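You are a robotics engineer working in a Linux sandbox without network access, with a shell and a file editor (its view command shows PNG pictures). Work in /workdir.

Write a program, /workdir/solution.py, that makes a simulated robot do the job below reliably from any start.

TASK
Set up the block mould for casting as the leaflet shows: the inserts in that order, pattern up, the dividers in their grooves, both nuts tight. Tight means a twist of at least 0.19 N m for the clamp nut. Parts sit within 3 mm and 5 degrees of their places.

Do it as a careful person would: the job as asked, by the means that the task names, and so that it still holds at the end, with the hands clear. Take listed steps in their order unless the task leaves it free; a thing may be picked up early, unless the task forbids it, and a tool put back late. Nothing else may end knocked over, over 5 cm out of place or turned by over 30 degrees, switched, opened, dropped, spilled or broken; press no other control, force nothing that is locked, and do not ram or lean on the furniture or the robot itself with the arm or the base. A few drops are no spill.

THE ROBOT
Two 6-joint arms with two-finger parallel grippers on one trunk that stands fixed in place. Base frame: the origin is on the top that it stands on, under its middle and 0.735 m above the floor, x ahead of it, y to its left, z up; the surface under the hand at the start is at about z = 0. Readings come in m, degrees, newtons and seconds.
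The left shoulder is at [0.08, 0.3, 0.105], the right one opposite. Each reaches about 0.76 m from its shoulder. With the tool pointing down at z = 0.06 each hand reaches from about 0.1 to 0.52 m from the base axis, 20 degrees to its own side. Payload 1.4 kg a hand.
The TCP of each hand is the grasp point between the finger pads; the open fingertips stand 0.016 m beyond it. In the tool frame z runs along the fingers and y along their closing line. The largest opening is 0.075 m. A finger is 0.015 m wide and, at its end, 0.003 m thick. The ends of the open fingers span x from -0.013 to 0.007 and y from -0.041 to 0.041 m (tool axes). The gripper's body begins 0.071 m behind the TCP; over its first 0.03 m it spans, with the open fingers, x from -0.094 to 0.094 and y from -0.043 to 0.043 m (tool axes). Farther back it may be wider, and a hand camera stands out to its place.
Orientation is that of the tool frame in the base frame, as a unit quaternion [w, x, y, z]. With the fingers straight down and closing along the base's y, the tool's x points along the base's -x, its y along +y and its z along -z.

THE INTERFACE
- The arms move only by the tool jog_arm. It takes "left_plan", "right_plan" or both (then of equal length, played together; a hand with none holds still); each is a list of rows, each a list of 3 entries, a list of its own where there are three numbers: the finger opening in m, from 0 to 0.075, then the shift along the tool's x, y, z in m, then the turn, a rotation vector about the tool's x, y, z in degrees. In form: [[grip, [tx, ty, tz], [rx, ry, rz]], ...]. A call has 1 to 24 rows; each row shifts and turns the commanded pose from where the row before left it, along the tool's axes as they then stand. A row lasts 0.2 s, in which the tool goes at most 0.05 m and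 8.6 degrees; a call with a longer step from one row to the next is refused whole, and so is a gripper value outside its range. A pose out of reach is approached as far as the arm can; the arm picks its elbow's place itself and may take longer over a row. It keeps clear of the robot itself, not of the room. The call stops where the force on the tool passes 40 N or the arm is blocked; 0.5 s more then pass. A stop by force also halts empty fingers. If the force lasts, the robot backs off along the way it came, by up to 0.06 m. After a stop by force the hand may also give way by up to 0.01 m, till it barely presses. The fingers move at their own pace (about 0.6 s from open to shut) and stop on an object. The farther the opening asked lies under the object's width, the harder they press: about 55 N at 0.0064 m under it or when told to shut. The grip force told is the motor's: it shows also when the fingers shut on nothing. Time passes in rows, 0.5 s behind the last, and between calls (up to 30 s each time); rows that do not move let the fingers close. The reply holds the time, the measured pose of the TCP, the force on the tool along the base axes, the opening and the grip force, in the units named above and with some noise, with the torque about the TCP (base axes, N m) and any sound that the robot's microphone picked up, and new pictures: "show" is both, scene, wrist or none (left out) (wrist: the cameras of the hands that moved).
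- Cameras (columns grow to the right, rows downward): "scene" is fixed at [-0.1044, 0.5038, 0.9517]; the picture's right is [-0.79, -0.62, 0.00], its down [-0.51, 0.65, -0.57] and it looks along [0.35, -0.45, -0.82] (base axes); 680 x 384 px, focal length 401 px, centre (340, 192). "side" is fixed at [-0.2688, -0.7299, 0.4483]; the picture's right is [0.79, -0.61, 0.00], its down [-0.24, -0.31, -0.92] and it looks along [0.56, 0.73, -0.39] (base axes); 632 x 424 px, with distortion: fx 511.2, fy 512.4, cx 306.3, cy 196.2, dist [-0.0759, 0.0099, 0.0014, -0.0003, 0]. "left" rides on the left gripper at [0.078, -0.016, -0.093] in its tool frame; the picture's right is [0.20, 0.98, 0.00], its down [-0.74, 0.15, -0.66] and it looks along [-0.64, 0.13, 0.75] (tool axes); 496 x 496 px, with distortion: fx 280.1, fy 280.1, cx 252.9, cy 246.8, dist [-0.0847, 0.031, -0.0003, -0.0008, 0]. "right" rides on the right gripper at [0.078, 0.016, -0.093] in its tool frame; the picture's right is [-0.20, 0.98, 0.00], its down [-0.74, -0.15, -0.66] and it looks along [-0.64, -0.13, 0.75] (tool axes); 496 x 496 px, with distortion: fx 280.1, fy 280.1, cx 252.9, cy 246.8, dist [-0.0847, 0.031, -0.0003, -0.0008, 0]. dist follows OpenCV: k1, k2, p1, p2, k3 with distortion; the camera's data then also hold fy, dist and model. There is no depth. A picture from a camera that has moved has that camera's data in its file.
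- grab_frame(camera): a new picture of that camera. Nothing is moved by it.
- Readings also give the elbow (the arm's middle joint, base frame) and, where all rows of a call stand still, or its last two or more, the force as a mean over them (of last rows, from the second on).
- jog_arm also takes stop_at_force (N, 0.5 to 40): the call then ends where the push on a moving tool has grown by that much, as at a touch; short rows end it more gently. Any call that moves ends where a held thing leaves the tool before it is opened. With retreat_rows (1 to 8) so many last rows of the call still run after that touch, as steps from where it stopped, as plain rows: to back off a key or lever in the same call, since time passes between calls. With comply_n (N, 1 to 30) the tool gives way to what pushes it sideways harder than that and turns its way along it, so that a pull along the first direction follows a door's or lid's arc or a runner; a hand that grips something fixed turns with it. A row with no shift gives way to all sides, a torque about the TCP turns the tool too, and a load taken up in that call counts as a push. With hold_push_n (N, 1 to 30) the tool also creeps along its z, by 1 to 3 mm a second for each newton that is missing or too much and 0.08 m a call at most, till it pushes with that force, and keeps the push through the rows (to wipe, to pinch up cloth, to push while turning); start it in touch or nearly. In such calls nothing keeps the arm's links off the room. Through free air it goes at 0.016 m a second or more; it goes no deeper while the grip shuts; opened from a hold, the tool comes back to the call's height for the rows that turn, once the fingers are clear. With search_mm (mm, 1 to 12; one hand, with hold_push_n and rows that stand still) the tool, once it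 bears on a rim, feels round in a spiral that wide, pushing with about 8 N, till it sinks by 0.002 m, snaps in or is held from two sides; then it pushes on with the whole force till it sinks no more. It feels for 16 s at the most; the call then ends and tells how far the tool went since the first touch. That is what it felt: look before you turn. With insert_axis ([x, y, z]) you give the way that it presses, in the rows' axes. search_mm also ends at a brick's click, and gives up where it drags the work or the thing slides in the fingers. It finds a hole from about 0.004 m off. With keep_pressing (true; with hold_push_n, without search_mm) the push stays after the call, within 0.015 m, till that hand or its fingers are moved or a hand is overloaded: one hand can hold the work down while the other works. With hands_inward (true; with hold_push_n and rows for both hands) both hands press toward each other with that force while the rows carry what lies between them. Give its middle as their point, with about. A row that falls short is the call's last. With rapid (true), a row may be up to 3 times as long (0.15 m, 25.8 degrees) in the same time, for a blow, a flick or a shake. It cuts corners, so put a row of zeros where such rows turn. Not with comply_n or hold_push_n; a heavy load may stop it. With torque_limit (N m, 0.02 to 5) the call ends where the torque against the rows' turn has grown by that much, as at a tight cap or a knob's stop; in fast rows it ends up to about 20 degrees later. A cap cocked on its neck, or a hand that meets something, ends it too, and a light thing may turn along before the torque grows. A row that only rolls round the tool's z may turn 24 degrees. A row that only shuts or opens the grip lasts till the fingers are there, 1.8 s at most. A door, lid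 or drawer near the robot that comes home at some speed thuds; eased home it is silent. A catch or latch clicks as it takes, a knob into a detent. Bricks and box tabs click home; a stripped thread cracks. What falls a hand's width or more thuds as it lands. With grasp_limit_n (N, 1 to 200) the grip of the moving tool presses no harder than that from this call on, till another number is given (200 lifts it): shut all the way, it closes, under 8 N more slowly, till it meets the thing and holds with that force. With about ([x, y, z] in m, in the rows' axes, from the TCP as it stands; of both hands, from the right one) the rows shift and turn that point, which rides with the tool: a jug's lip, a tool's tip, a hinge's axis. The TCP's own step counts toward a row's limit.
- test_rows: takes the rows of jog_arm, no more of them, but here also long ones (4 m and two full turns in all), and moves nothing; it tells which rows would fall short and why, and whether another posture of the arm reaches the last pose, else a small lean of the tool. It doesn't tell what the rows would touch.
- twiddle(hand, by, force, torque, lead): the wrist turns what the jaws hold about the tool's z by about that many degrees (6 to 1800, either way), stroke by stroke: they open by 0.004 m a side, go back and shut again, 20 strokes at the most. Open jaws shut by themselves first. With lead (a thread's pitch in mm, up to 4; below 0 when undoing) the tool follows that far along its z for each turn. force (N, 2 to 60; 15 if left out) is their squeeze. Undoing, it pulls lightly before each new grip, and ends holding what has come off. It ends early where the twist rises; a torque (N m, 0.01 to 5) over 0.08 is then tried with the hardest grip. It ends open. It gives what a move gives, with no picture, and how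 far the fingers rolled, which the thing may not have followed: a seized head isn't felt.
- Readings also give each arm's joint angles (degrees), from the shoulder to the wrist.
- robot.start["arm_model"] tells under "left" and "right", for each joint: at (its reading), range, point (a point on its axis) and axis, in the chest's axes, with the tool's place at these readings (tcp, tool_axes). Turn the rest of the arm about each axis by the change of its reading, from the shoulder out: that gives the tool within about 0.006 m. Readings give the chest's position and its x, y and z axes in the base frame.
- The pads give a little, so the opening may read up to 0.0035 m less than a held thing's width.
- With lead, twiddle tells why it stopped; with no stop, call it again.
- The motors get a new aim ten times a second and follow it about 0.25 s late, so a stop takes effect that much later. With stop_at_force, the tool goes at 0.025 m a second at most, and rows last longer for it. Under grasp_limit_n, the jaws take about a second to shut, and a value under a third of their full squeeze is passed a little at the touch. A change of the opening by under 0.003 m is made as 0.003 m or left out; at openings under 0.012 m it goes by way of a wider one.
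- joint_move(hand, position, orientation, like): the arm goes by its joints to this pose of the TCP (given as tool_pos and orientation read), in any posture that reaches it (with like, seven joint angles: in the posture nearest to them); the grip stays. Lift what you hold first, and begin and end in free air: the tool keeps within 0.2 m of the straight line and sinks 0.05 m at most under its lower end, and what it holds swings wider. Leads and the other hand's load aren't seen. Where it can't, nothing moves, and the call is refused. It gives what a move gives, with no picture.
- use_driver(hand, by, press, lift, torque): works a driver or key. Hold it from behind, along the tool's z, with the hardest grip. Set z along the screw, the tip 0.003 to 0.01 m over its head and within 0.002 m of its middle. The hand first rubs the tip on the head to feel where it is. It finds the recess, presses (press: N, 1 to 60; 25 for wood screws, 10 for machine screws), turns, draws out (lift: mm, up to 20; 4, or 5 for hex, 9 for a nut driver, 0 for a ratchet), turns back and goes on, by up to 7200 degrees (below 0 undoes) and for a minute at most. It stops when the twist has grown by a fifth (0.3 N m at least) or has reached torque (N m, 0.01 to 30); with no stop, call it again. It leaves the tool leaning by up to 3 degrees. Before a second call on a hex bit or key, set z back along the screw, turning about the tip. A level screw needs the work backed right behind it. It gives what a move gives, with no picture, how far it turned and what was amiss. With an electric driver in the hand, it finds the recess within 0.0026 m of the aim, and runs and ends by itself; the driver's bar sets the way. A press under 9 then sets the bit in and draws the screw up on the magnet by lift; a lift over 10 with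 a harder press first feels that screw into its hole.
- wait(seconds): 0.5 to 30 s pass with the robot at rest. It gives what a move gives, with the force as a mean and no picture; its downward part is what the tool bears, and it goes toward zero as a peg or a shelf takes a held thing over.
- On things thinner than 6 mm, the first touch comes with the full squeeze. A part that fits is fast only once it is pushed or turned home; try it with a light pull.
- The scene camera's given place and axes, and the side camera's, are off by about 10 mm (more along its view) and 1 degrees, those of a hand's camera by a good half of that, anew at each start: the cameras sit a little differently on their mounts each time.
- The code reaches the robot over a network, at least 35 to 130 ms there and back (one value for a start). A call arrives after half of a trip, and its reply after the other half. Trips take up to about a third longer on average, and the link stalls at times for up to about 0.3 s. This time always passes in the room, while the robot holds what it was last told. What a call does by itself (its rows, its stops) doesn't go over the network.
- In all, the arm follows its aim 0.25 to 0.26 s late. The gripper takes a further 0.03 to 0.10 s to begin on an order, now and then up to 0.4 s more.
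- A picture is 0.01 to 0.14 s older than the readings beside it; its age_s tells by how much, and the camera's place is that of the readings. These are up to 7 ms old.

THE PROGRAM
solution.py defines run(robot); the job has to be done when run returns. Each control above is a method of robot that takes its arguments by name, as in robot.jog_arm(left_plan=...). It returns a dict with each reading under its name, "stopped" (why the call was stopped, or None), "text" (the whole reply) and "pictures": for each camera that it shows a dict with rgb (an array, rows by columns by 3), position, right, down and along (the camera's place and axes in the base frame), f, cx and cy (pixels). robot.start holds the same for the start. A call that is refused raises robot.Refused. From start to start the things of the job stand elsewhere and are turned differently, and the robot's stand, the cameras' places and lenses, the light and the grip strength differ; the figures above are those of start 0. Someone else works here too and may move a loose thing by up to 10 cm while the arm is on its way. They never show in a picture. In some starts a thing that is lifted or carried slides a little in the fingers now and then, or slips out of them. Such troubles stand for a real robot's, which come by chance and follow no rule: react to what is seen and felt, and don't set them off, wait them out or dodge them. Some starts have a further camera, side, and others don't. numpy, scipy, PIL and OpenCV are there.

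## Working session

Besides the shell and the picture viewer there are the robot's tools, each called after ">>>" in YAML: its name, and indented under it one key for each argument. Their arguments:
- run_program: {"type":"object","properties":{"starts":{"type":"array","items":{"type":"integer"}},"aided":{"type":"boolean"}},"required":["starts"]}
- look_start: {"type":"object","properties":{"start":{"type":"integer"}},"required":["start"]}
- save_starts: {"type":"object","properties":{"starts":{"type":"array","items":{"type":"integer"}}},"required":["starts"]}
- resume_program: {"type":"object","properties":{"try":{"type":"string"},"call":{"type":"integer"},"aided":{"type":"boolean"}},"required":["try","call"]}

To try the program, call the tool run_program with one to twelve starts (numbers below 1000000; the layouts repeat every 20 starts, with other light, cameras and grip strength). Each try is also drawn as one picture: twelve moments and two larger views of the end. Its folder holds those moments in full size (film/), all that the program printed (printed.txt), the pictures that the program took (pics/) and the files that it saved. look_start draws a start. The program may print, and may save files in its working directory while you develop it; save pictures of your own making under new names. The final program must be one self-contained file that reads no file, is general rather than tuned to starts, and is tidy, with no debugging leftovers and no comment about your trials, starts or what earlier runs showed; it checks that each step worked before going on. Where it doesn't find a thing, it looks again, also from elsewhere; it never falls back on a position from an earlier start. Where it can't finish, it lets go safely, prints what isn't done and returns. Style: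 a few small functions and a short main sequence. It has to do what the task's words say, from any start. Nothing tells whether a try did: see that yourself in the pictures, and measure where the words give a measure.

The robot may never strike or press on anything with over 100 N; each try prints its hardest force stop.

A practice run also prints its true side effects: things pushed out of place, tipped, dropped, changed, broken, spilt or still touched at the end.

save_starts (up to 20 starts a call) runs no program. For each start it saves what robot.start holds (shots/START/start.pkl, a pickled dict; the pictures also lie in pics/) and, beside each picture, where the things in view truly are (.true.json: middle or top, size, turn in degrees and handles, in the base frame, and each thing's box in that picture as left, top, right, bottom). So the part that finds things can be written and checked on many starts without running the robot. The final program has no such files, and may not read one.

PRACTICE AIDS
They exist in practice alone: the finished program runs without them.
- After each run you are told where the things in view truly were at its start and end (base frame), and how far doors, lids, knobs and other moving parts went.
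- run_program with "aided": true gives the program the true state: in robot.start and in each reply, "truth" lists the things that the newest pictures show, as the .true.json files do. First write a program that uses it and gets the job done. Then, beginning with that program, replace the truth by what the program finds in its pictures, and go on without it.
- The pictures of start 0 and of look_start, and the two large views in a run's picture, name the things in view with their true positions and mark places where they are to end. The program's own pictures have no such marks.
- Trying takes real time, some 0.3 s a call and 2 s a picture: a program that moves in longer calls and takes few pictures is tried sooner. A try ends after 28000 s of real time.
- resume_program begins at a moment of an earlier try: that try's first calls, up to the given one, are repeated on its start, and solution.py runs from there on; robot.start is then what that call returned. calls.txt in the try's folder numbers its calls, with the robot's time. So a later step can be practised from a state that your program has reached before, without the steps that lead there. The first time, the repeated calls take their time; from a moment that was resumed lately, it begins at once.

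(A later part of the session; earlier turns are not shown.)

```bash
cd /workdir; cat src/a_core.py src/b_shapes.py src/c_links.py src/c_parts.py
```

```text
"""Sets up the block mould: inserts, rails, dividers, clamp bars, nuts.

The hand cameras measure every part by matching the edges of its model to the picture.
Lengths are in metres, angles in degrees, poses are 4 x 4 matrices in the base frame.
"""
import collections
import contextlib
import itertools

import cv2
import numpy as np
from numpy.linalg import inv, norm
from scipy import ndimage
from scipy.optimize import least_squares, linear_sum_assignment
from scipy.spatial import ConvexHull, cKDTree
from scipy.spatial.transform import Rotation

MM = 0.001
UP = np.array([0.0, 0.0, 1.0])


class Trouble(Exception):
    """A step did not work out."""


# ---------------------------------------------------------------- poses

def shift(x=0.0, y=0.0, z=0.0):
    x, y, z = np.broadcast_arrays(x, y, z)
    pose = np.tile(np.eye(4), x.shape + (1, 1))
    pose[..., :3, 3] = np.stack([x, y, z], -1)
    return pose


def turn(axis, degrees):
    angle = np.radians(degrees)
    i, j = {"x": (1, 2), "y": (2, 0), "z": (0, 1)}[axis]
    pose = np.tile(np.eye(4), np.shape(angle) + (1, 1))
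    pose[..., i, i] = pose[..., j, j] = np.cos(angle)
    pose[..., j, i], pose[..., i, j] = np.sin(angle), -np.sin(angle)
    return pose


def from_step(step):
    """The pose for a shift and a rotation vector."""
    pose = shift(*step[..., :3].T)
    pose[..., :3, :3] = Rotation.from_rotvec(step[..., 3:], degrees=True).as_matrix()
    return pose


def to_step(pose):
    return np.concatenate([pose[..., :3, 3], Rotation.from_matrix(pose[..., :3, :3]).as_rotvec(degrees=True)], -1)


def between(start, end, step):
    """Poses along the straight way, both ends included; a degree counts as a millimetre."""
    way = to_step(inv(start) @ end)
    count = int(max(norm(way[:3]), norm(way[3:]) * MM) / step) + 2
    return start @ from_step(np.linspace(0, 1, count)[:, None] * way)


def carry(pose, points):
    return points @ np.swapaxes(pose[..., :3, :3], -1, -2) + pose[..., None, :3, 3]


def place_of(pose):
    return shift(*pose[:3, 3])


def yaw_of(vector):
    return np.degrees(np.arctan2(vector[1], vector[0]))


def tilt_of(pose):
    return np.degrees(np.arccos(np.clip(pose[..., 2, 2], -1, 1)))


def hand_down(yaw, pitch):
    """Fingers down, the camera behind them as seen along yaw, the tips swung ahead by pitch."""
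    return turn("z", yaw) @ turn("y", 180.0 - np.asarray(pitch))


def spread(x, y, z, about_x, about_y, about_z):
    """Standard deviations of a pose, given in millimetres and degrees."""
    return np.array([x * MM, y * MM, z * MM, about_x, about_y, about_z])


# ---------------------------------------------------------------- shapes (built from millimetres)

class Shape:
    """Convex solids for sight lines and clearance, and the lines that show in a picture."""

    def __init__(self, planes=(), dots=(), edges=(), drums=()):
        self.planes = np.reshape(planes, (-1, 14, 4))
        self.dots = np.reshape(dots, (-1, 3))
        self.edges = np.reshape(edges, (-1, 2, 3))
        self.drums = np.reshape(drums, (-1, 3, 3))

    def __add__(self, other):
        return Shape(*map(np.concatenate, zip(vars(self).values(), vars(other).values())))

    def at(self, pose):
        drums = np.concatenate([carry(pose, self.drums[:, :2]), self.drums[:, 2:]], 1)
        return Shape(self.planes @ inv(pose), carry(pose, self.dots), carry(pose, self.edges), drums)

    def bare(self):
        return Shape(self.planes, self.dots)

    def near(self, point, reach):
        heights = self.planes[..., :3] @ point + self.planes[..., 3]
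        return Shape(self.planes[heights.max(-1) < reach], self.dots[norm(self.dots - point, axis=1) < reach])

    def lines_from(self, eye):
        """The short pieces of all edges and of the drums' outlines."""
        lines = [self.edges]
        for bottom, top, (radius, _, _) in self.drums:
            axis = (top - bottom) / norm(top - bottom)
            side = np.cross(axis, eye - bottom)
            sine = min(radius / norm(side), 1.0)
            side /= norm(side)
            for sign in (-1, 1):
                out = radius * (sign * side * np.sqrt(1 - sine ** 2) + np.cross(side, axis) * sine)
                lines.append(pieces(bottom + out, top + out, 2 * MM))
        return np.concatenate(lines)

    def distance(self, points):
        """How far points lie outside the solids (negative: inside)."""
        heights = points @ self.planes[..., :3].reshape(-1, 3).T + self.planes[..., 3].ravel()
        return heights.reshape(points.shape[:-1] + self.planes.shape[:2]).max(-1).min(-1, initial=1.0)

    def hides(self, eye, points, margin):
        """Which points lie behind the solids, these grown by the margin."""
        start = self.planes[..., :3] @ eye + self.planes[..., 3] - margin
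        rate = np.einsum("nc,mkc->nmk", points - eye, self.planes[..., :3])
        crossing = -start / np.where(rate == 0, 1e-12, rate)
        enter = np.where(rate < 0, crossing, 0.0).max(-1)
        leave = np.where(rate >= 0, crossing, 1.0).min(-1)
        return (np.maximum(enter, 0.0) < np.minimum(leave, 1.0)).any(-1)


def pieces(start, end, length):
    points = np.linspace(start, end, max(2, int(norm(end - start) / length)) + 1)
    return np.stack([points[:-1], points[1:]], 1)


def line(*corners, length=3):
    corners = np.array(corners, float) * MM
    return Shape(edges=np.concatenate([pieces(a, b, length * MM) for a, b in zip(corners, corners[1:])]))


def rectangle(xs, ys, z, length=3):
    return line(*[(xs[i], ys[j], z) for i, j in ((0, 0), (1, 0), (1, 1), (0, 1), (0, 0))], length=length)


def circle(x, y, z, radius):
    angles = np.linspace(0, 2 * np.pi, int(2 * radius) + 7)
    points = np.c_[x + radius * np.cos(angles), y + radius * np.sin(angles), np.full(len(angles), z)] * MM
    return Shape(edges=np.stack([points[:-1], points[1:]], 1))


def solid(corners, spacing=8):
    """The convex hull of the corners, with dots along its ridges."""
    hull = ConvexHull(np.array(corners, float) * MM)
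    planes = np.unique(hull.equations.round(7) + 0.0, axis=0)
    if len(planes) > 14: raise ValueError(len(planes))  #dev
    touching = np.abs(hull.points @ planes[:, :3].T + planes[:, 3]) < 1e-6
    ridges = [pieces(hull.points[i], hull.points[j], spacing * MM) for i, j in itertools.combinations(hull.vertices, 2)
              if (touching[i] & touching[j]).sum() > 1]
    return Shape(np.resize(planes, (14, 4)), np.unique(np.concatenate(ridges).reshape(-1, 3).round(6), axis=0))


def box(xs, ys, zs, length=3):
    uprights = [line((x, y, zs[0]), (x, y, zs[1]), length=length) for x in xs for y in ys]
    rims = [rectangle(xs, ys, z, length) for z in zs]
    return sum(uprights + rims, solid(list(itertools.product(xs, ys, zs)), 3 * length))


def drum(x, y, zs, radius, sides=12):
    angles = np.arange(sides) * 2 * np.pi / sides
    body = solid([(x + radius * np.cos(a), y + radius * np.sin(a), z) for a in angles for z in zs])
    return body + Shape(drums=np.array([(x, y, zs[0]), (x, y, zs[1]), (radius, 0, 0)]) * MM)


# ---------------------------------------------------------------- the arm's geometry

SHOULDER_OUT, SHOULDER_UP = 0.02, 0.105
UPPER_ARM, FOREARM, FOREARM_BEND, WRIST_LINK = 0.264, 0.25225, 13.76, 0.074
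WRIST_TO_TOOL = shift(0.044, 0.0, 0.1663)


def link_poses(joints, foot):
    """Shoulder, elbow, wrist and tool for joint angles (swing, three bends, lean, roll)."""
    swing, lift, bend, pitch, lean, roll = np.moveaxis(joints, -1, 0)
    shoulder = shift(*foot, SHOULDER_UP) @ turn("z", swing) @ shift(SHOULDER_OUT) @ turn("y", lift)
    elbow = shoulder @ shift(z=UPPER_ARM) @ turn("y", bend - FOREARM_BEND)
    wrist = elbow @ shift(z=FOREARM) @ turn("y", pitch + FOREARM_BEND) @ shift(z=WRIST_LINK)
    return shoulder, elbow, wrist, wrist @ turn("x", lean) @ turn("z", roll) @ WRIST_TO_TOOL


def joints_for(tool, foot):
    """The joint angles for tool poses; NaN where the arm is too short."""
    wrist = tool @ inv(WRIST_TO_TOOL)
    x, y, z = np.moveaxis(wrist[..., :3, 3] - [*foot, SHOULDER_UP], -1, 0)
    swing = np.degrees(np.arctan2(y, x))
    axes = turn("z", -swing) @ wrist
    total = np.arctan2(axes[..., 0, 2], axes[..., 2, 2]) % (2 * np.pi)
    out = np.hypot(x, y) - SHOULDER_OUT - WRIST_LINK * np.sin(total)
    z = z - WRIST_LINK * np.cos(total)
    with np.errstate(invalid="ignore"):
        knee = np.arccos((out ** 2 + z ** 2 - UPPER_ARM ** 2 - FOREARM ** 2) / (2 * UPPER_ARM * FOREARM))
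    lift = np.arctan2(out, z) - np.arctan2(FOREARM * np.sin(knee), UPPER_ARM + FOREARM * np.cos(knee))
    bend = knee + np.radians(FOREARM_BEND)
    lean = -np.arcsin(np.clip(axes[..., 1, 2], -1, 1))
    roll = np.arctan2(axes[..., 1, 0], axes[..., 1, 1])
    return np.degrees(np.stack([np.radians(swing), lift, bend, total - lift - bend, lean, roll], -1))


# ---------------------------------------------------------------- the mould's parts and the hand

POST_X, POST_Y, STUD_TOP = 38, 101, 60
POCKETS_Y, GROOVES_Y = (56, 0, -56), (84, 28, -28, -84)
RACK_X, RACK_Y = -70, (-215, -260, -305, -350)
PLATE_TOP, BOARD_TOP = 21.5 * MM, 9.5 * MM


def plate_shape():
    shape = box((-70, 70), (-125, 125), (-12, 0), 5) + line((-54, -125, 0), (-54, 125, 0), length=5)
    for y in POCKETS_Y:
        shape += rectangle((-25, 25), (y - 25, y + 25), 0, 4)
    for x, y in itertools.product((-POST_X, POST_X), (-POST_Y, 0, POST_Y)):
        shape += drum(x, y, (0, 49 if y else STUD_TOP - 1), 3, 6)
    return shape


def insert_shape():
    return box((-24.5, 24.5), (-24.5, 24.5), (0, 17.8), 2)


def rail_shape():
    """The holes lie on the y axis; the grooves open toward -x."""
    outline = [(9, 113), (-13, 113)]
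    for y in GROOVES_Y:
        outline += [(-13, y + 3.5), (-7.5, y + 3.5), (-7.5, y - 3.5), (-13, y - 3.5)]
    outline += [(-13, -113), (9, -113), (9, 113)]
    shape = box((-13, 9), (-113, 113), (0, 40)).bare()
    for z in (0, 40):
        shape += line(*[(x, y, z) for x, y in outline])
        shape += sum((circle(0, y, z, 3.7) for y in (-POST_Y, 0, POST_Y)), Shape())
    return sum((line((x, y, 0), (x, y, 40), length=4) for x, y in outline[1:] if x != -7.5), shape)


def bar_shape():
    holes = [circle(0, y, z, 3.7) for y in (-POST_Y, 0, POST_Y) for z in (0, 8)]
    return sum(holes, box((-12, 12), (-113, 113), (0, 8)))


def divider_shape():
    return box((-30, 30), (-3, 3), (0, 40), 2)


def nut_shape():
    rims = [circle(0, 0, z, radius) for z, radius in ((0, 8), (5, 13.1), (16, 13.1), (0, 3), (16, 3))]
    return sum(rims, drum(0, 0, (0, 5), 8) + drum(0, 0, (5, 16), 13.1))


def finger_shape():
    """The finger on the +y side, its pad at y = 0."""
    levels = [(16, -6, 2.7), (-11, -31, 7.4), (-43, -62, 21), (-71, -94, 27)]
    corners = [[(x, y, z) for x in (4.5, far) for y in (0, thick)] for z, far, thick in levels]
    outline = line((4.5, 0, 16), (4.5, 2.7, 16), (4.5, 7.4, -10.8), (4.5, 17.9, -36), length=1.5)
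    outline += line((-6, 0, 16), (-8.8, 0, 13), (-16.5, 0, 5), (-35.3, 1.1, -16), length=1.5)
    return outline + solid(sum(corners[:2], []), 5) + solid(sum(corners[1:], []), 10)


def fittings_shape():
    """The dividers' rack and the battens for the bars, which are fixed to the work board."""
    rack = [box((RACK_X - 25, RACK_X + 25), (y + side - 3, y + side + 3), (-12, 0), 4) for y in RACK_Y for side in (-7, 7)]
    battens = [box((25, 135), (y - 5, y + 5), (-12, -4), 5) for y in (-370, -230)]
    return sum(rack + battens, Shape()).bare()


PLATE, FITTINGS, FINGER = plate_shape(), fittings_shape(), finger_shape()
SLAB, STRIP = box((-160, 200), (-450, 450), (-21, -12), 10), box((-70, -54), (-125, 125), (-12, 0))
FINGERTIP, PADS = shift(-0.75 * MM, 0, 16 * MM), shift(-2.5 * MM, 0, 9 * MM)
PITCHES = (-30, -20, -10, 0, 7, 14, 21, 28, 35, 42)
MIRROR = np.diag([1.0, -1.0, 1.0, 1.0])
PALM = box((-94, 12), (-65, 65), (-110, -60), 8).bare()
WRIST = box((-80, -8), (-36, 36), (-200, -110), 10).bare()
CAMERA_BODY = box((-20, 20), (-20, 20), (-25, 2), 5).bare()


def hand_shape(opening):
    finger = FINGER.at(shift(y=opening / 2))
    return PALM + finger + finger.at(MIRROR)


def grasps(yaws, heights, offsets=(0,), pitches=PITCHES, leans=(), point=FINGERTIP, middle=0, penalty=0):
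    """Hand poses in a part's frame with a point of the fingers at a height, and what speaks against each."""
    attitudes = [(pitch, 0) for pitch in pitches] + [(0, lean) for lean in leans]
    yaw, height, offset, pitch, lean = np.array([(*spot, *attitude) for spot in itertools.product(yaws, heights, offsets)
                                                 for attitude in attitudes]).T
    height = height + 5 * np.abs(np.sin(np.radians(pitch))) * (point is FINGERTIP)
    spots = shift(middle * MM, 0, height * MM) @ turn("z", yaw) @ shift(offset * MM)
    awkward = np.abs(offset) / 30 + np.minimum(((pitch - 3) / 20) ** 2, 9) + np.abs(lean) * 0.7
    return spots @ hand_down(0, pitch) @ turn("x", lean) @ inv(point), awkward + penalty


def marks(spots, z):
    """For points in the holes and grooves of a top face: a point on the face before, the point, one behind."""
    return np.array([[(x + aside, y + along, z) for along in (-6.5, inside, 6.5)]
                     for x, y in spots for aside in (-1, 1) for inside in (-2, 0, 2)]) * MM


class Kind:
    """A sort of loose part: its shape and colours, how it can lie, how it is held and how far it sinks in."""

    def __init__(self, name, count, shape, colours, twins, holds, width, sink, squeeze=200, leans=(0,), marks=None):
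        self.name, self.count, self.shape, self.colours, self.twins = name, count, shape, colours, np.array(twins)
        self.grasps, self.awkward = map(np.concatenate, zip(*holds))
        self.width, self.sink, self.squeeze = width * MM, sink * MM, squeeze
        self.middle = shift(*(shape.dots.min(0) + shape.dots.max(0)) / 2)
        self.length, self.marks = np.ptp(shape.dots, axis=0).max(), marks
        self.rests = [self.leaning(lean) for lean in leans]

    def leaning(self, degrees):
        """The part on the floor, its middle over the origin."""
        pose = turn("y", degrees) @ inv(self.middle)
        return shift(z=-carry(pose, self.shape.dots)[:, 2].min()) @ pose


# Colours are polygons over log(red / green) and log(blue / green).
PINK = [(0.3, 0.3), (0.85, 0.3), (0.85, -0.05), (0.7, -0.25), (0.3, -0.03)]
GREEN = [(-1.2, -0.15), (-0.2, -0.15), (-0.12, -1.6), (-1.2, -1.6)]
BLUE = [(-1.2, 0.1), (-0.3, 0.1), (-0.25, 0.8), (-1.2, 0.8)]
BROWN = [(0.37, -0.3), (0.8, -0.4), (1.2, -0.9), (1.2, -1.9), (0.6, -1.9), (0.42, -0.8)]
RED = [(0.75, 0.0), (2.5, 0.2), (2.5, -0.9), (1.3, -0.8), (0.8, -0.3)]
BRASS = [(-0.1, -0.3), (0.06, -0.33), (0.28, -0.68), (0.42, -1.1), (0.55, -1.9), (0.1, -1.9)]

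TOO_AWKWARD = 6  # such a grasp will do to move a part, but not to seat it
SAME, HALF_TURN, QUARTERS, ALL_ROUND = np.eye(4), turn("z", 180), (0, 90, 180, 270), range(0, 360, 15)
ALONG, HOLES = (-60, -42, -14, 0, 14, 42, 60), [(0, y) for y in (-POST_Y, 0, POST_Y)]
DRAWN_BACK = (-42, -37, -32, -26, -14, 0)
SIDEWAYS = tuple(side + lean for side in (-90, 90) for lean in (-39, -32, -22, 0, 22, 32, 39))
INSERTS = [Kind(name + " insert", 1, insert_shape(), colours, turn("z", QUARTERS), width=49, sink=4, squeeze=22,
                holds=[grasps(QUARTERS, [7]), grasps(QUARTERS, [9], (-14, 0, 7, 14), DRAWN_BACK, penalty=TOO_AWKWARD)])
           for name, colours in (("flower", PINK), ("pyramid", GREEN), ("ring", BLUE))]
RAIL = Kind("rail", 2, rail_shape(), BROWN, [SAME], width=22, sink=STUD_TOP,
            holds=[grasps((90, 270), [21], ALONG, leans=(-20, -10, 10, 20), middle=-2)],
            marks=marks(HOLES + [(-10, y) for y in GROOVES_Y], 40))
DIVIDER = Kind("divider", 4, divider_shape(), None, [SAME, HALF_TURN], width=6, sink=40, holds=[grasps((0, 180), [27])])
BAR = Kind("clamp bar", 2, bar_shape(), RED, [SAME, HALF_TURN], width=24, sink=STUD_TOP - 40,
           holds=[grasps((90, 270), [1], ALONG, leans=(-10, 10))], marks=marks(HOLES, 8))
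BAR.rests.append(shift(z=8 * MM) @ BAR.rests[0])
NUT = Kind("nut", 2, nut_shape(), BRASS, turn("z", ALL_ROUND), width=26.5, sink=STUD_TOP - 48, leans=(0, 44, 90),
           holds=[grasps(ALL_ROUND, [11.5], pitches=PITCHES + SIDEWAYS, point=PADS),
                  grasps(ALL_ROUND, [13], [-4], DRAWN_BACK, point=PADS, penalty=TOO_AWKWARD),
                  grasps(ALL_ROUND, (4, 18), pitches=SIDEWAYS, point=PADS, penalty=TOO_AWKWARD)])
KINDS = INSERTS + [RAIL, DIVIDER, BAR, NUT]
```

```bash
cd /workdir; cat src/d_view.py src/e_arm.py
```

```text
# ---------------------------------------------------------------- pictures

SIZE = 544
FAINT_EDGE = 0.025
DEPTHS = range(-16, 17, 4)


class View:
    """A hand-camera picture, freed of distortion, with the camera's pose and the hand in front of it."""

    def __init__(self, picture, camera, hand, grey=0.0):
        self.camera, self.hand, self.focal, self.located = camera, hand, picture["f"], False
        lens = np.array([[picture["f"], 0, picture["cx"]], [0, picture.get("fy", picture["f"]), picture["cy"]], [0, 0, 1]])
        plain = np.array([[self.focal, 0, SIZE / 2], [0, self.focal, SIZE / 2], [0, 0, 1]])
        source, _ = cv2.initUndistortRectifyMap(lens, np.array(picture.get("dist", np.zeros(5))), None, plain,
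                                                (SIZE, SIZE), cv2.CV_32FC2)
        rgb = cv2.remap(np.float32(picture["rgb"]), source, None, cv2.INTER_CUBIC, borderMode=cv2.BORDER_REPLICATE)
        self.rgb = np.maximum(rgb, 0)
        self.inside = np.zeros((SIZE, SIZE), bool)
        self.inside[3:-3, 3:-3] = ((source > 3) & (source < np.array(picture["rgb"].shape[1::-1]) - 4)).all(-1)[3:-3, 3:-3]
        self.tones = np.log(self.rgb + 12)
        levels = np.log(cv2.GaussianBlur(self.rgb, None, 0.9) + 2)
        self.chroma = levels[..., ::2] - levels[..., 1:2] - grey
        self.free = self.inside.copy()
        for planes in hand.planes:
            self.free &= ~self.covered_by(hand.dots[Shape(planes).distance(hand.dots) < 1e-5], 2)
        smooth = cv2.GaussianBlur(self.tones, None, 0.8)
        slope = (cv2.Scharr(smooth, -1, 1, 0) + 1j * cv2.Scharr(smooth, -1, 0, 1)) / 32
        heading = (slope ** 2).mean(-1)
        heading *= self.inside / (cv2.dilate(np.abs(heading), np.ones((3, 3))) + FAINT_EDGE ** 2)
        self.headings = np.dstack([heading.real, heading.imag]).astype(np.float32)

    @property
    def eye(self):
        return self.camera[:3, 3]

    def move(self, motion):
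        self.camera, self.hand = motion @ self.camera, self.hand.at(motion)

    def pixels(self, points):
        local = carry(inv(self.camera), points)
        return local[..., :2] / np.maximum(local[..., 2:], 0.01) * self.focal + SIZE / 2

    def points_at(self, pixels, height):
        """Where the sight lines through pixels come down to a height."""
        rays = (pixels - SIZE / 2) / self.focal @ self.camera[:3, :2].T + self.camera[:3, 2]
        return self.eye + rays * (height - self.eye[2]) / np.minimum(rays[..., 2:], -0.01)

    def covered_by(self, points, grown=0):
        mask = np.zeros((SIZE, SIZE), np.uint8)
        cv2.fillConvexPoly(mask, cv2.convexHull(np.int32(self.pixels(points) * 8)), 1, shift=3)
        return cv2.dilate(mask, np.ones((2 * grown + 1,) * 2)) > 0

    def tint(self, colours):
        """Where the picture has one of the colours."""
        table = cv2.fillPoly(np.zeros((SIZE, SIZE), np.uint8), [np.int32(np.multiply(colours, 100) + SIZE / 2)], 1)
        return np.float32(look_up(table, self.chroma * 100 + SIZE / 2) * (self.rgb.max(-1) > 12) * self.inside)

    def shows(self, points, hiders=Shape()):
        ahead = (points - self.eye) @ self.camera[:3, 2] > 0.02
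        seen = ahead & look_up(self.inside, self.pixels(points))
        seen[seen] = ~(self.hand + hiders).hides(self.eye, points[seen], 0.6 * MM)
        return seen

    def lines(self, shape, hiders=Shape()):
        """The pieces of a shape's edges that this picture can show."""
        lines = shape.lines_from(self.eye)
        lines = lines[self.shows(lines.mean(1), hiders)]
        lines = lines[~shape.hides(self.eye, lines.mean(1), -0.15 * MM)]
        return lines[norm(np.diff(self.pixels(lines), axis=1)[:, 0], axis=1) > 0.8]

    def crossings(self, lines):
        """Middles and normals of line pieces in the picture."""
        ends = self.pixels(lines)
        along = ends[..., 1, :] - ends[..., 0, :]
        return ends.mean(-2), along[..., ::-1] * [1, -1] / (norm(along, axis=-1, keepdims=True) + 1e-9)

    def edges_near(self, middles, normals, reach):
        """Offsets along the normals to the nearest clear edge, and its strength."""
        offsets = np.arange(-reach - 2, reach + 2.1, 0.5)
        across = middles[:, None] + offsets[:, None] * normals[:, None]
        along = (normals[:, ::-1] * [1, -1])[:, None]
        profile = sum(cv2.remap(self.rgb, np.float32(across + k * along), None, cv2.INTER_CUBIC) + 12 for k in range(-2, 3))
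        profile /= np.maximum(profile.mean(1, keepdims=True), 12)
        slope = norm(ndimage.gaussian_filter1d(profile, 1.5, axis=1, order=1), axis=2) * 2 / np.sqrt(3)
        before, here, after = slope[:, 2:-4], slope[:, 3:-3], slope[:, 4:-2]
        merit = ((here > before) & (here >= after)) * here / (here + FAINT_EDGE) / (1 + (offsets[3:-3] / reach) ** 2)
        best = np.arange(len(merit)), merit.argmax(1)
        bend = np.minimum(before - 2 * here + after, -1e-9)[best]
        return offsets[3:-3][best[1]] + 0.25 * (before - after)[best] / bend, here[best] * (merit[best] > 0)


def look_up(image, pixels):
    column, row = np.moveaxis(np.clip(np.rint(pixels), 0, SIZE - 1).astype(int), -1, 0)
    return image[row, column]


# ---------------------------------------------------------------- matching a model to a picture

def rarity(lines):
    """Weights that let the few lines across a long part count nearly as much as the many along it."""
    ways = np.diff(lines, axis=1)[:, 0]
    ways /= norm(ways, axis=1, keepdims=True)
    weights = ((np.abs(ways @ ways.T) > 0.8).sum(1) + 8.0) ** -0.75
    return weights / weights.sum()


class Match:
    """The motion that brings a shape onto its edges in a picture, within a spread about a pivot."""

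    def __init__(self, view, shape, pivot, spread, hiders=Shape(), tint=None):
        self.view, self.pivot, self.spread = view, pivot, spread
        self.step, self.count, self.share, self.doubt = np.zeros(6), 0, 0.0, spread
        lines = view.lines(shape, hiders)
        if len(lines) >= 12:
            self.search(lines, shape.dots[view.shows(shape.dots, hiders)], tint)
        for reaches in ((2.5, 2.0), (1.5, 1.5, 1.5)):
            lines = carry(inv(self.motion), view.lines(shape.at(self.motion), hiders))
            for reach in reaches if len(lines) >= 12 else ():
                self.refine(lines, reach)

    @property
    def motion(self):
        return self.motions(self.step)

    def motions(self, steps):
        """Steps are counted in standard deviations."""
        return self.pivot @ from_step(steps * self.spread) @ inv(self.pivot)

    def moved(self, steps, lines):
        return carry(self.motions(steps), lines.reshape(-1, 3)).reshape(steps.shape[:-1] + lines.shape)

    def search(self, lines, dots, tint):
        """Draws ever closer crowds of poses round those that lie best on edges and on the part's colour."""
        view, random = self.view, np.random.default_rng(0)
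        lines = lines[np.argsort(random.exponential(size=len(lines)) / rarity(lines))[:140]]
        dots, weights = dots[random.permutation(len(dots))[:60]], rarity(lines)
        tint = None if tint is None else cv2.GaussianBlur(tint, None, 1)

        def ranked(steps, blur):
            middles, normals = view.crossings(self.moved(steps, lines))
            headings = look_up(cv2.GaussianBlur(view.headings, None, blur), middles)
            nx, ny = np.moveaxis(normals, -1, 0)
            score = np.maximum(headings[..., 0] * (nx * nx - ny * ny) + headings[..., 1] * 2 * nx * ny, 0) @ weights
            if tint is not None and len(dots):
                score += 0.5 * look_up(tint, view.pixels(self.moved(steps, dots))).mean(1)
            return steps[np.argsort(0.002 * (steps ** 2).sum(1) - score)]

        steps = np.r_[[np.zeros(6)], random.normal(size=(1200, 6))]
        for _ in range(9):
            scatter = np.median(norm(view.pixels(self.moved(steps[:100], lines[:, 0])).std(0), axis=-1))
            best = ranked(steps, np.clip(scatter / 4, 0.7, 3.0))[:20]
            if scatter < 1.2:
                break
            noise = random.multivariate_normal(np.zeros(6), np.cov(best.T) + 1e-6 * np.eye(6), 300)
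            steps = np.r_[best[random.integers(0, 20, 300) * random.integers(1, 21, 300) // 20] + 0.7 * noise, best]
        slides = np.linspace(-4, 4, 81)[:, None, None] * np.eye(6)[:3]
        self.step = ranked(best[0] + slides.reshape(-1, 6), 0.7)[0]

    def refine(self, lines, reach):
        middles, normals = self.view.crossings(self.moved(self.step + np.r_[[np.zeros(6)], 0.01 * np.eye(6)], lines))
        offsets, strength = self.view.edges_near(middles[0], normals[0], reach)
        rates = ((middles[1:] - middles[0]) * normals[0]).sum(-1).T / 0.01
        change = np.zeros(6)
        for scale in (reach / 2, reach / 3, reach / 4):
            misses = offsets - rates @ change
            weights = strength ** 2 / (strength ** 2 + FAINT_EDGE ** 2) / (1 + (misses / scale) ** 2)
            stiffness = rates.T * weights @ rates + np.eye(6)
            change = np.linalg.solve(stiffness, rates.T * weights @ offsets - self.step)
        self.step = self.step + change
        found = (np.abs(offsets - rates @ change) < 0.7) & (strength > 0.4 * FAINT_EDGE)
        self.count, self.share = found.sum(), found @ rarity(lines)
        self.doubt = np.sqrt(np.diag(inv(stiffness))) * self.spread


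def by_marks(view, kind, pose, may_turn):
    """A long part slid along itself, or turned round, where its holes and grooves clearly stand out more so."""
    slides = shift(y=np.arange(-62, 63) * MM)
    poses = np.concatenate([pose @ slides] + [pose @ kind.middle @ HALF_TURN @ inv(kind.middle) @ slides] * may_turn)
    pixels = view.pixels(carry(poses, kind.marks.reshape(-1, 3))).reshape(len(poses), -1, 3, 2)
    before, inside, behind = np.moveaxis(look_up(cv2.GaussianBlur(view.tones, None, 0.8), pixels), 2, 0)
    contrast = np.minimum(norm(inside - before, axis=-1), norm(inside - behind, axis=-1)) - norm(before - behind, axis=-1) / 2
    score = (np.clip(contrast, 0, 0.4) * look_up(view.free, pixels).all(-1)).sum(1)
    score[len(slides):] *= 0.65
    best = np.flatnonzero(score >= 0.95 * score.max())
    return poses[best[len(best) // 2]] if score.max() > 1.3 * score[61:64].max() + 0.8 else None


def turned_round(before, after):
    return before[:3, 0] @ after[:3, 0] < 0


def measure(view, kind, pose, doubt, hiders=Shape(), pads=None):
    """The pose near a guess at which a part best fits the picture, and how well it fits (0 to 1)."""
    tint = view.tint(kind.colours) if kind.colours else None
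    pivot = pose @ kind.middle if pads is None else pads
    match = Match(view, kind.shape.at(pose), pivot, doubt, hiders, tint)
    pose = match.motion @ pose
    slid = None if kind.marks is None else by_marks(view, kind, pose, may_turn=pads is None)
    if slid is not None:
        other = Match(view, kind.shape.at(slid), pivot, np.minimum(doubt, spread(1, 1, 1, 1, 1, 1)), hiders, tint)
        DEV.log("    slide", to_step(inv(pose) @ slid) * U, "%.2f %.2f" % (match.share, other.share))  #dev
        if other.share > match.share - (0.12 if turned_round(pose, slid) else 0.02):
            match, pose = other, other.motion @ slid
    DEV.match(view, kind.name, match, kind.shape.at(pose), hiders)  #dev
    if tint is None:
        return pose, match.share
    dots = carry(pose, kind.shape.dots)
    body = view.covered_by(dots) & view.free
    halo = view.covered_by(dots, 5) & view.free
    glare = view.rgb[..., :2].min(-1) > 235
    overlap = np.maximum(tint, glare)[body].sum() / (body.sum() + tint[halo & ~body].sum() + 1)
    return pose, np.sqrt(match.share * overlap) * min(1, look_up(view.inside, view.pixels(dots)).mean() / 0.7)


def at_best_depth(view, kind, pose, hiders):
    """Tries a small part nearer and farther along the line of sight, where a search is most easily misled."""
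    sight = (pose[:3, 3] - view.eye) / norm(pose[:3, 3] - view.eye)
    fits = [measure(view, kind, shift(*sight * depth * MM) @ pose, spread(0.8, 0.8, 0.8, 2, 2, 1), hiders) for depth in DEPTHS]
    return fits[np.argmax([fit - 0.002 * abs(depth) for (_, fit), depth in zip(fits, DEPTHS)])]


# ---------------------------------------------------------------- an arm

WIDE_OPEN = 0.075
LOWEST = np.array([-140, -85, 30, -86, -85, -115])
HIGHEST = np.array([140, 115, 170, 86, 85, 115])
FRICTION = np.array([0.25, 0.7, 0.6, 0.6, 0.4, 0.45])
TREMBLE = np.repeat([1.9, -1.7, 1.5, -1.3, 1.1, -0.9, 0.7, -0.5, 0], 2)[:-1, None] * FRICTION * [1, 1, -1, 1, 1, 1]
SWAY_ROWS = np.array([8, 8, 8, 7, 7, 5.4])
CALIBRATION_SPREAD = np.r_[5.0, [3.0] * 5, spread(0.3, 0.3, 0.3, 0.3, 0.3, 0.3), 30 * MM, 30 * MM, 5 * MM]


def camera_of(picture):
    pose = shift(*picture["position"])
    pose[:3, :3] = Rotation.from_matrix(np.c_[picture["right"], picture["down"], picture["along"]]).as_matrix()
    return pose


class Arm:
    """Moves one arm, and learns from its camera how far the readings lie from the truth."""

    def __init__(self, robot, side):
        self.robot, self.side = robot, side
        self.outward = 1 if side == "left" else -1
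        self.foot = np.add(robot.start["arm_model"][side]["point"][0], robot.start["chest position"])[:2]
        self.errors, self.sightings, self.fix, self.swayed, self.mount_known = np.zeros(15), [], np.eye(4), 0, False
        self.grip, self.command, self.lag, self.grey = WIDE_OPEN, None, np.zeros(6), np.array([0.03, -0.06])
        self.note(robot.start)
        self.plain_mount = inv(self.reading) @ camera_of(robot.start["pictures"][side])

    def note(self, reply):
        self.reply, self.opening = reply, reply[self.side + "_width"]
        self.reading = shift(*reply[self.side + "_tool_pos"])
        self.reading[:3, :3] = Rotation.from_quat(np.roll(reply[self.side + "_orientation"], -1)).as_matrix()
        angles = np.delete(reply[self.side + "_joint angles"], 2) - [0, 0, 0, 0, 90, 0]
        angles *= [-self.outward, 1, 1, 1, -self.outward, -self.outward]
        finer = joints_for(self.reading, self.foot)
        self.joints = finer if np.abs(finer - angles).max() < 1 else angles

    def model(self, joints, errors):
        """The true pose of the hand, given the errors of the joints (6), the camera's mount (6) and the foot (3)."""
        return shift(*errors[12:]) @ link_poses(joints + errors[:6], self.foot)[-1]

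    def mount_for(self, errors):
        return FINGERTIP @ from_step(errors[6:12]) @ inv(FINGERTIP) @ self.plain_mount

    def pose_at(self, joints):
        return self.fix @ self.model(joints, self.errors)

    @property
    def pose(self):
        return self.pose_at(self.joints)

    @property
    def stand(self):
        """Where the arm's foot is, as measured against the mould."""
        return self.foot + self.errors[12:14]

    def solve(self, poses):
        """The readings at which the hand truly stands at the poses."""
        return joints_for(inv(self.fix @ shift(*self.errors[12:])) @ poses, self.foot) - self.errors[:6]

    def reach(self, poses):
        joints = self.solve(poses)
        if (self.margin(joints) < -3).any():
            raise Trouble("a pose is out of reach")
        return joints

    def body(self, opening):
        return (hand_shape(opening) + WRIST + CAMERA_BODY.at(self.plain_mount)).bare()

    def margin(self, joints):
        """Degrees to the nearest joint limit; negative out of reach."""
        return np.nan_to_num(np.minimum(joints - LOWEST, HIGHEST - joints).min(-1), nan=-99.0)

    def learn(self, camera):
        """Takes in where the camera truly is now."""
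        self.sightings.append((self.joints, camera))
        joints, cameras = map(np.array, zip(*self.sightings[-40:] + self.sightings[:8]))

        def misses(scaled):
            errors = scaled * CALIBRATION_SPREAD
            apart = to_step(self.mount_for(errors) @ inv(cameras) @ self.model(joints, errors))
            return np.r_[(apart / spread(1.5, 1.5, 1.5, 0.4, 0.4, 0.4)).ravel(), scaled]

        self.errors = least_squares(misses, self.errors / CALIBRATION_SPREAD, loss="soft_l1", f_scale=2).x * CALIBRATION_SPREAD
        self.fix = camera @ inv(self.model(self.joints, self.errors) @ self.mount_for(self.errors))

    def find_mount(self):
        """Tells from the fingers' outline where the camera sits on the hand."""
        view = self.picture()
        fingers, view.hand = Shape(edges=view.hand.edges), Shape()
        pivot = place_of(self.pose @ FINGERTIP) @ inv(place_of(view.camera)) @ view.camera
        match = max((Match(view, fingers, pivot, spread(size, size, 1.6 * size, 0.6, 0.6, 0.6)) for size in (4, 7, 10)),
                    key=lambda match: match.share)
        DEV.log("mount", self.side, match.share, match.step * match.spread * U)  #dev
        if match.share > 0.8:
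            self.plain_mount = inv(match.motion @ self.pose) @ view.camera
        return match.share > 0.8

    def picture(self):
        picture = self.robot.grab_frame(camera=self.side)["pictures"][self.side]
        view = View(picture, self.pose @ self.mount_for(self.errors), hand_shape(self.opening).at(self.pose), self.grey)
        DEV.view(self, view, picture)  #dev
        return view

    def anchor(self):
        """Makes the command known again, after the start or a stop of either arm."""
        x, y, z, w = Rotation.from_matrix(self.reading[:3, :3]).as_quat()
        self.command = self.joints
        with contextlib.suppress(self.robot.Refused):
            self.note(self.robot.joint_move(hand=self.side, position=self.reading[:3, 3].tolist(), orientation=[w, x, y, z],
                                            like=self.reply[self.side + "_joint angles"]))

    def plan(self, path):
        """The rows from each entry of a path of joints to the next, as a call takes them."""
        poses = link_poses(np.array(path), self.foot)[-1]
        steps = to_step(inv(poses[:-1]) @ poses[1:])
        return {self.side + "_plan": [[float(self.grip), step[:3].tolist(), step[3:].tolist()] for step in steps]}

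    def gets_to(self, pose, margin):
        """Asks the robot whether the hand stays clear of its body at a pose that is nearer to it by a margin."""
        inward = min(np.r_[self.stand - pose[:2, 3], 0], np.r_[-pose[:2, 3], 0], key=norm)
        if norm(inward) > 0.25:
            return True
        goal = self.solve(shift(*inward / norm(inward) * margin) @ pose)
        path = np.linspace(self.joints if self.command is None else self.command, goal, 9)
        return self.margin(goal) > 0 and "no clear posture" not in self.robot.test_rows(**self.plan(path))["text"]

    def follow(self, path, **options):
        """Commands the joints through a path, a row for each entry or more. True if nothing stopped it."""
        if self.command is None:
            self.anchor()
        points = [self.command]
        for joints in path:
            step = to_step(inv(link_poses(points[-1], self.foot)[-1]) @ link_poses(joints, self.foot)[-1])
            count = max(norm(step[:3]) / 0.035, norm(step[3:]) / 8.2, np.abs(joints - points[-1]).max() / 11)
            points += list(np.linspace(points[-1], joints, int(count / (2.5 if "rapid" in options else 1)) + 2)[1:])
        for first in range(0, len(points) - 1, 24):
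            self.note(self.robot.jog_arm(**self.plan(points[first:first + 25]), **options))
            DEV.jog(self, points[first + 1:first + 25], options)  #dev
            if self.reply["stopped"] or "out of reach" in self.reply["text"]:
                self.command = None
                return False
        self.command = points[-1]
        return True

    def set_grip(self, opening, **options):
        self.grip = opening
        self.follow([self.joints if self.command is None else self.command], **options)

    def glide(self, *poses, step=10 * MM, **options):
        """Goes straight from pose to pose, leading each joint by its friction."""
        legs = [self.reach(between(start, end, step)) for start, end in zip((self.pose,) + poses, poses)]
        led = [leg[1:] + 0.8 * FRICTION * np.clip((leg[-1] - leg[0]) / 0.3, -1, 1) for leg in legs]
        return self.follow(np.concatenate(led) + self.lag, **options)

    def rise(self, height):
        """Goes straight up by a height, or as much of it as is within reach."""
        poses = shift(z=np.linspace(0, height, 8)[1:]) @ self.pose
        within = np.logical_and.accumulate(self.margin(self.solve(poses)) > -2)
        return not within.any() or self.glide(poses[within][-1])

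    def shimmy(self, poses, pivot, sway, step):
        """Goes from pose to pose while swaying about a pivot, so that a held part finds its way in."""
        way = np.concatenate([between(start, end, step)[1:] for start, end in zip(poses, poses[1:])])
        waves = np.sin(2 * np.pi * ((self.swayed + np.arange(len(way)))[:, None] / SWAY_ROWS + [0.25, 0, 0, 0, 0, 0]))
        path = self.reach(pivot @ from_step(waves * sway) @ inv(pivot) @ way)
        lead = 0.8 * FRICTION * np.clip(np.diff(path, axis=0, prepend=[self.joints]) / 0.08, -1, 1)
        self.swayed += len(way)
        return self.follow(path + lead + self.lag)

    def relax(self):
        """Stops pressing on what the hand touches."""
        self.follow([self.joints + self.lag])

    def miss(self, pose, points, upright=1.0):
        """How far points fixed to the hand lie from where they would with the hand at the pose."""
        return norm((carry(pose, points) - carry(self.pose, points)) * [1, 1, upright], axis=1).max()

    def settle(self, pose, points, tolerance, tries=3, upright=1.0):
        """Brings the hand to a near pose with a dying tremble, which takes the friction out of the joints."""
        for _ in range(tries):
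            if self.miss(pose, points, upright) < tolerance:
                break
            goal = self.reach(pose)
            self.follow(goal + self.lag + TREMBLE)
            self.lag = np.clip(self.lag + 0.4 * (goal - self.joints), -3, 3)
            DEV.log("   settle", round(self.miss(pose, points, upright) * 1e3, 2), to_step(inv(place_of(pose)) @ self.pose @ inv(pose) @ place_of(pose)) * U, "lag", self.lag)  #dev
```

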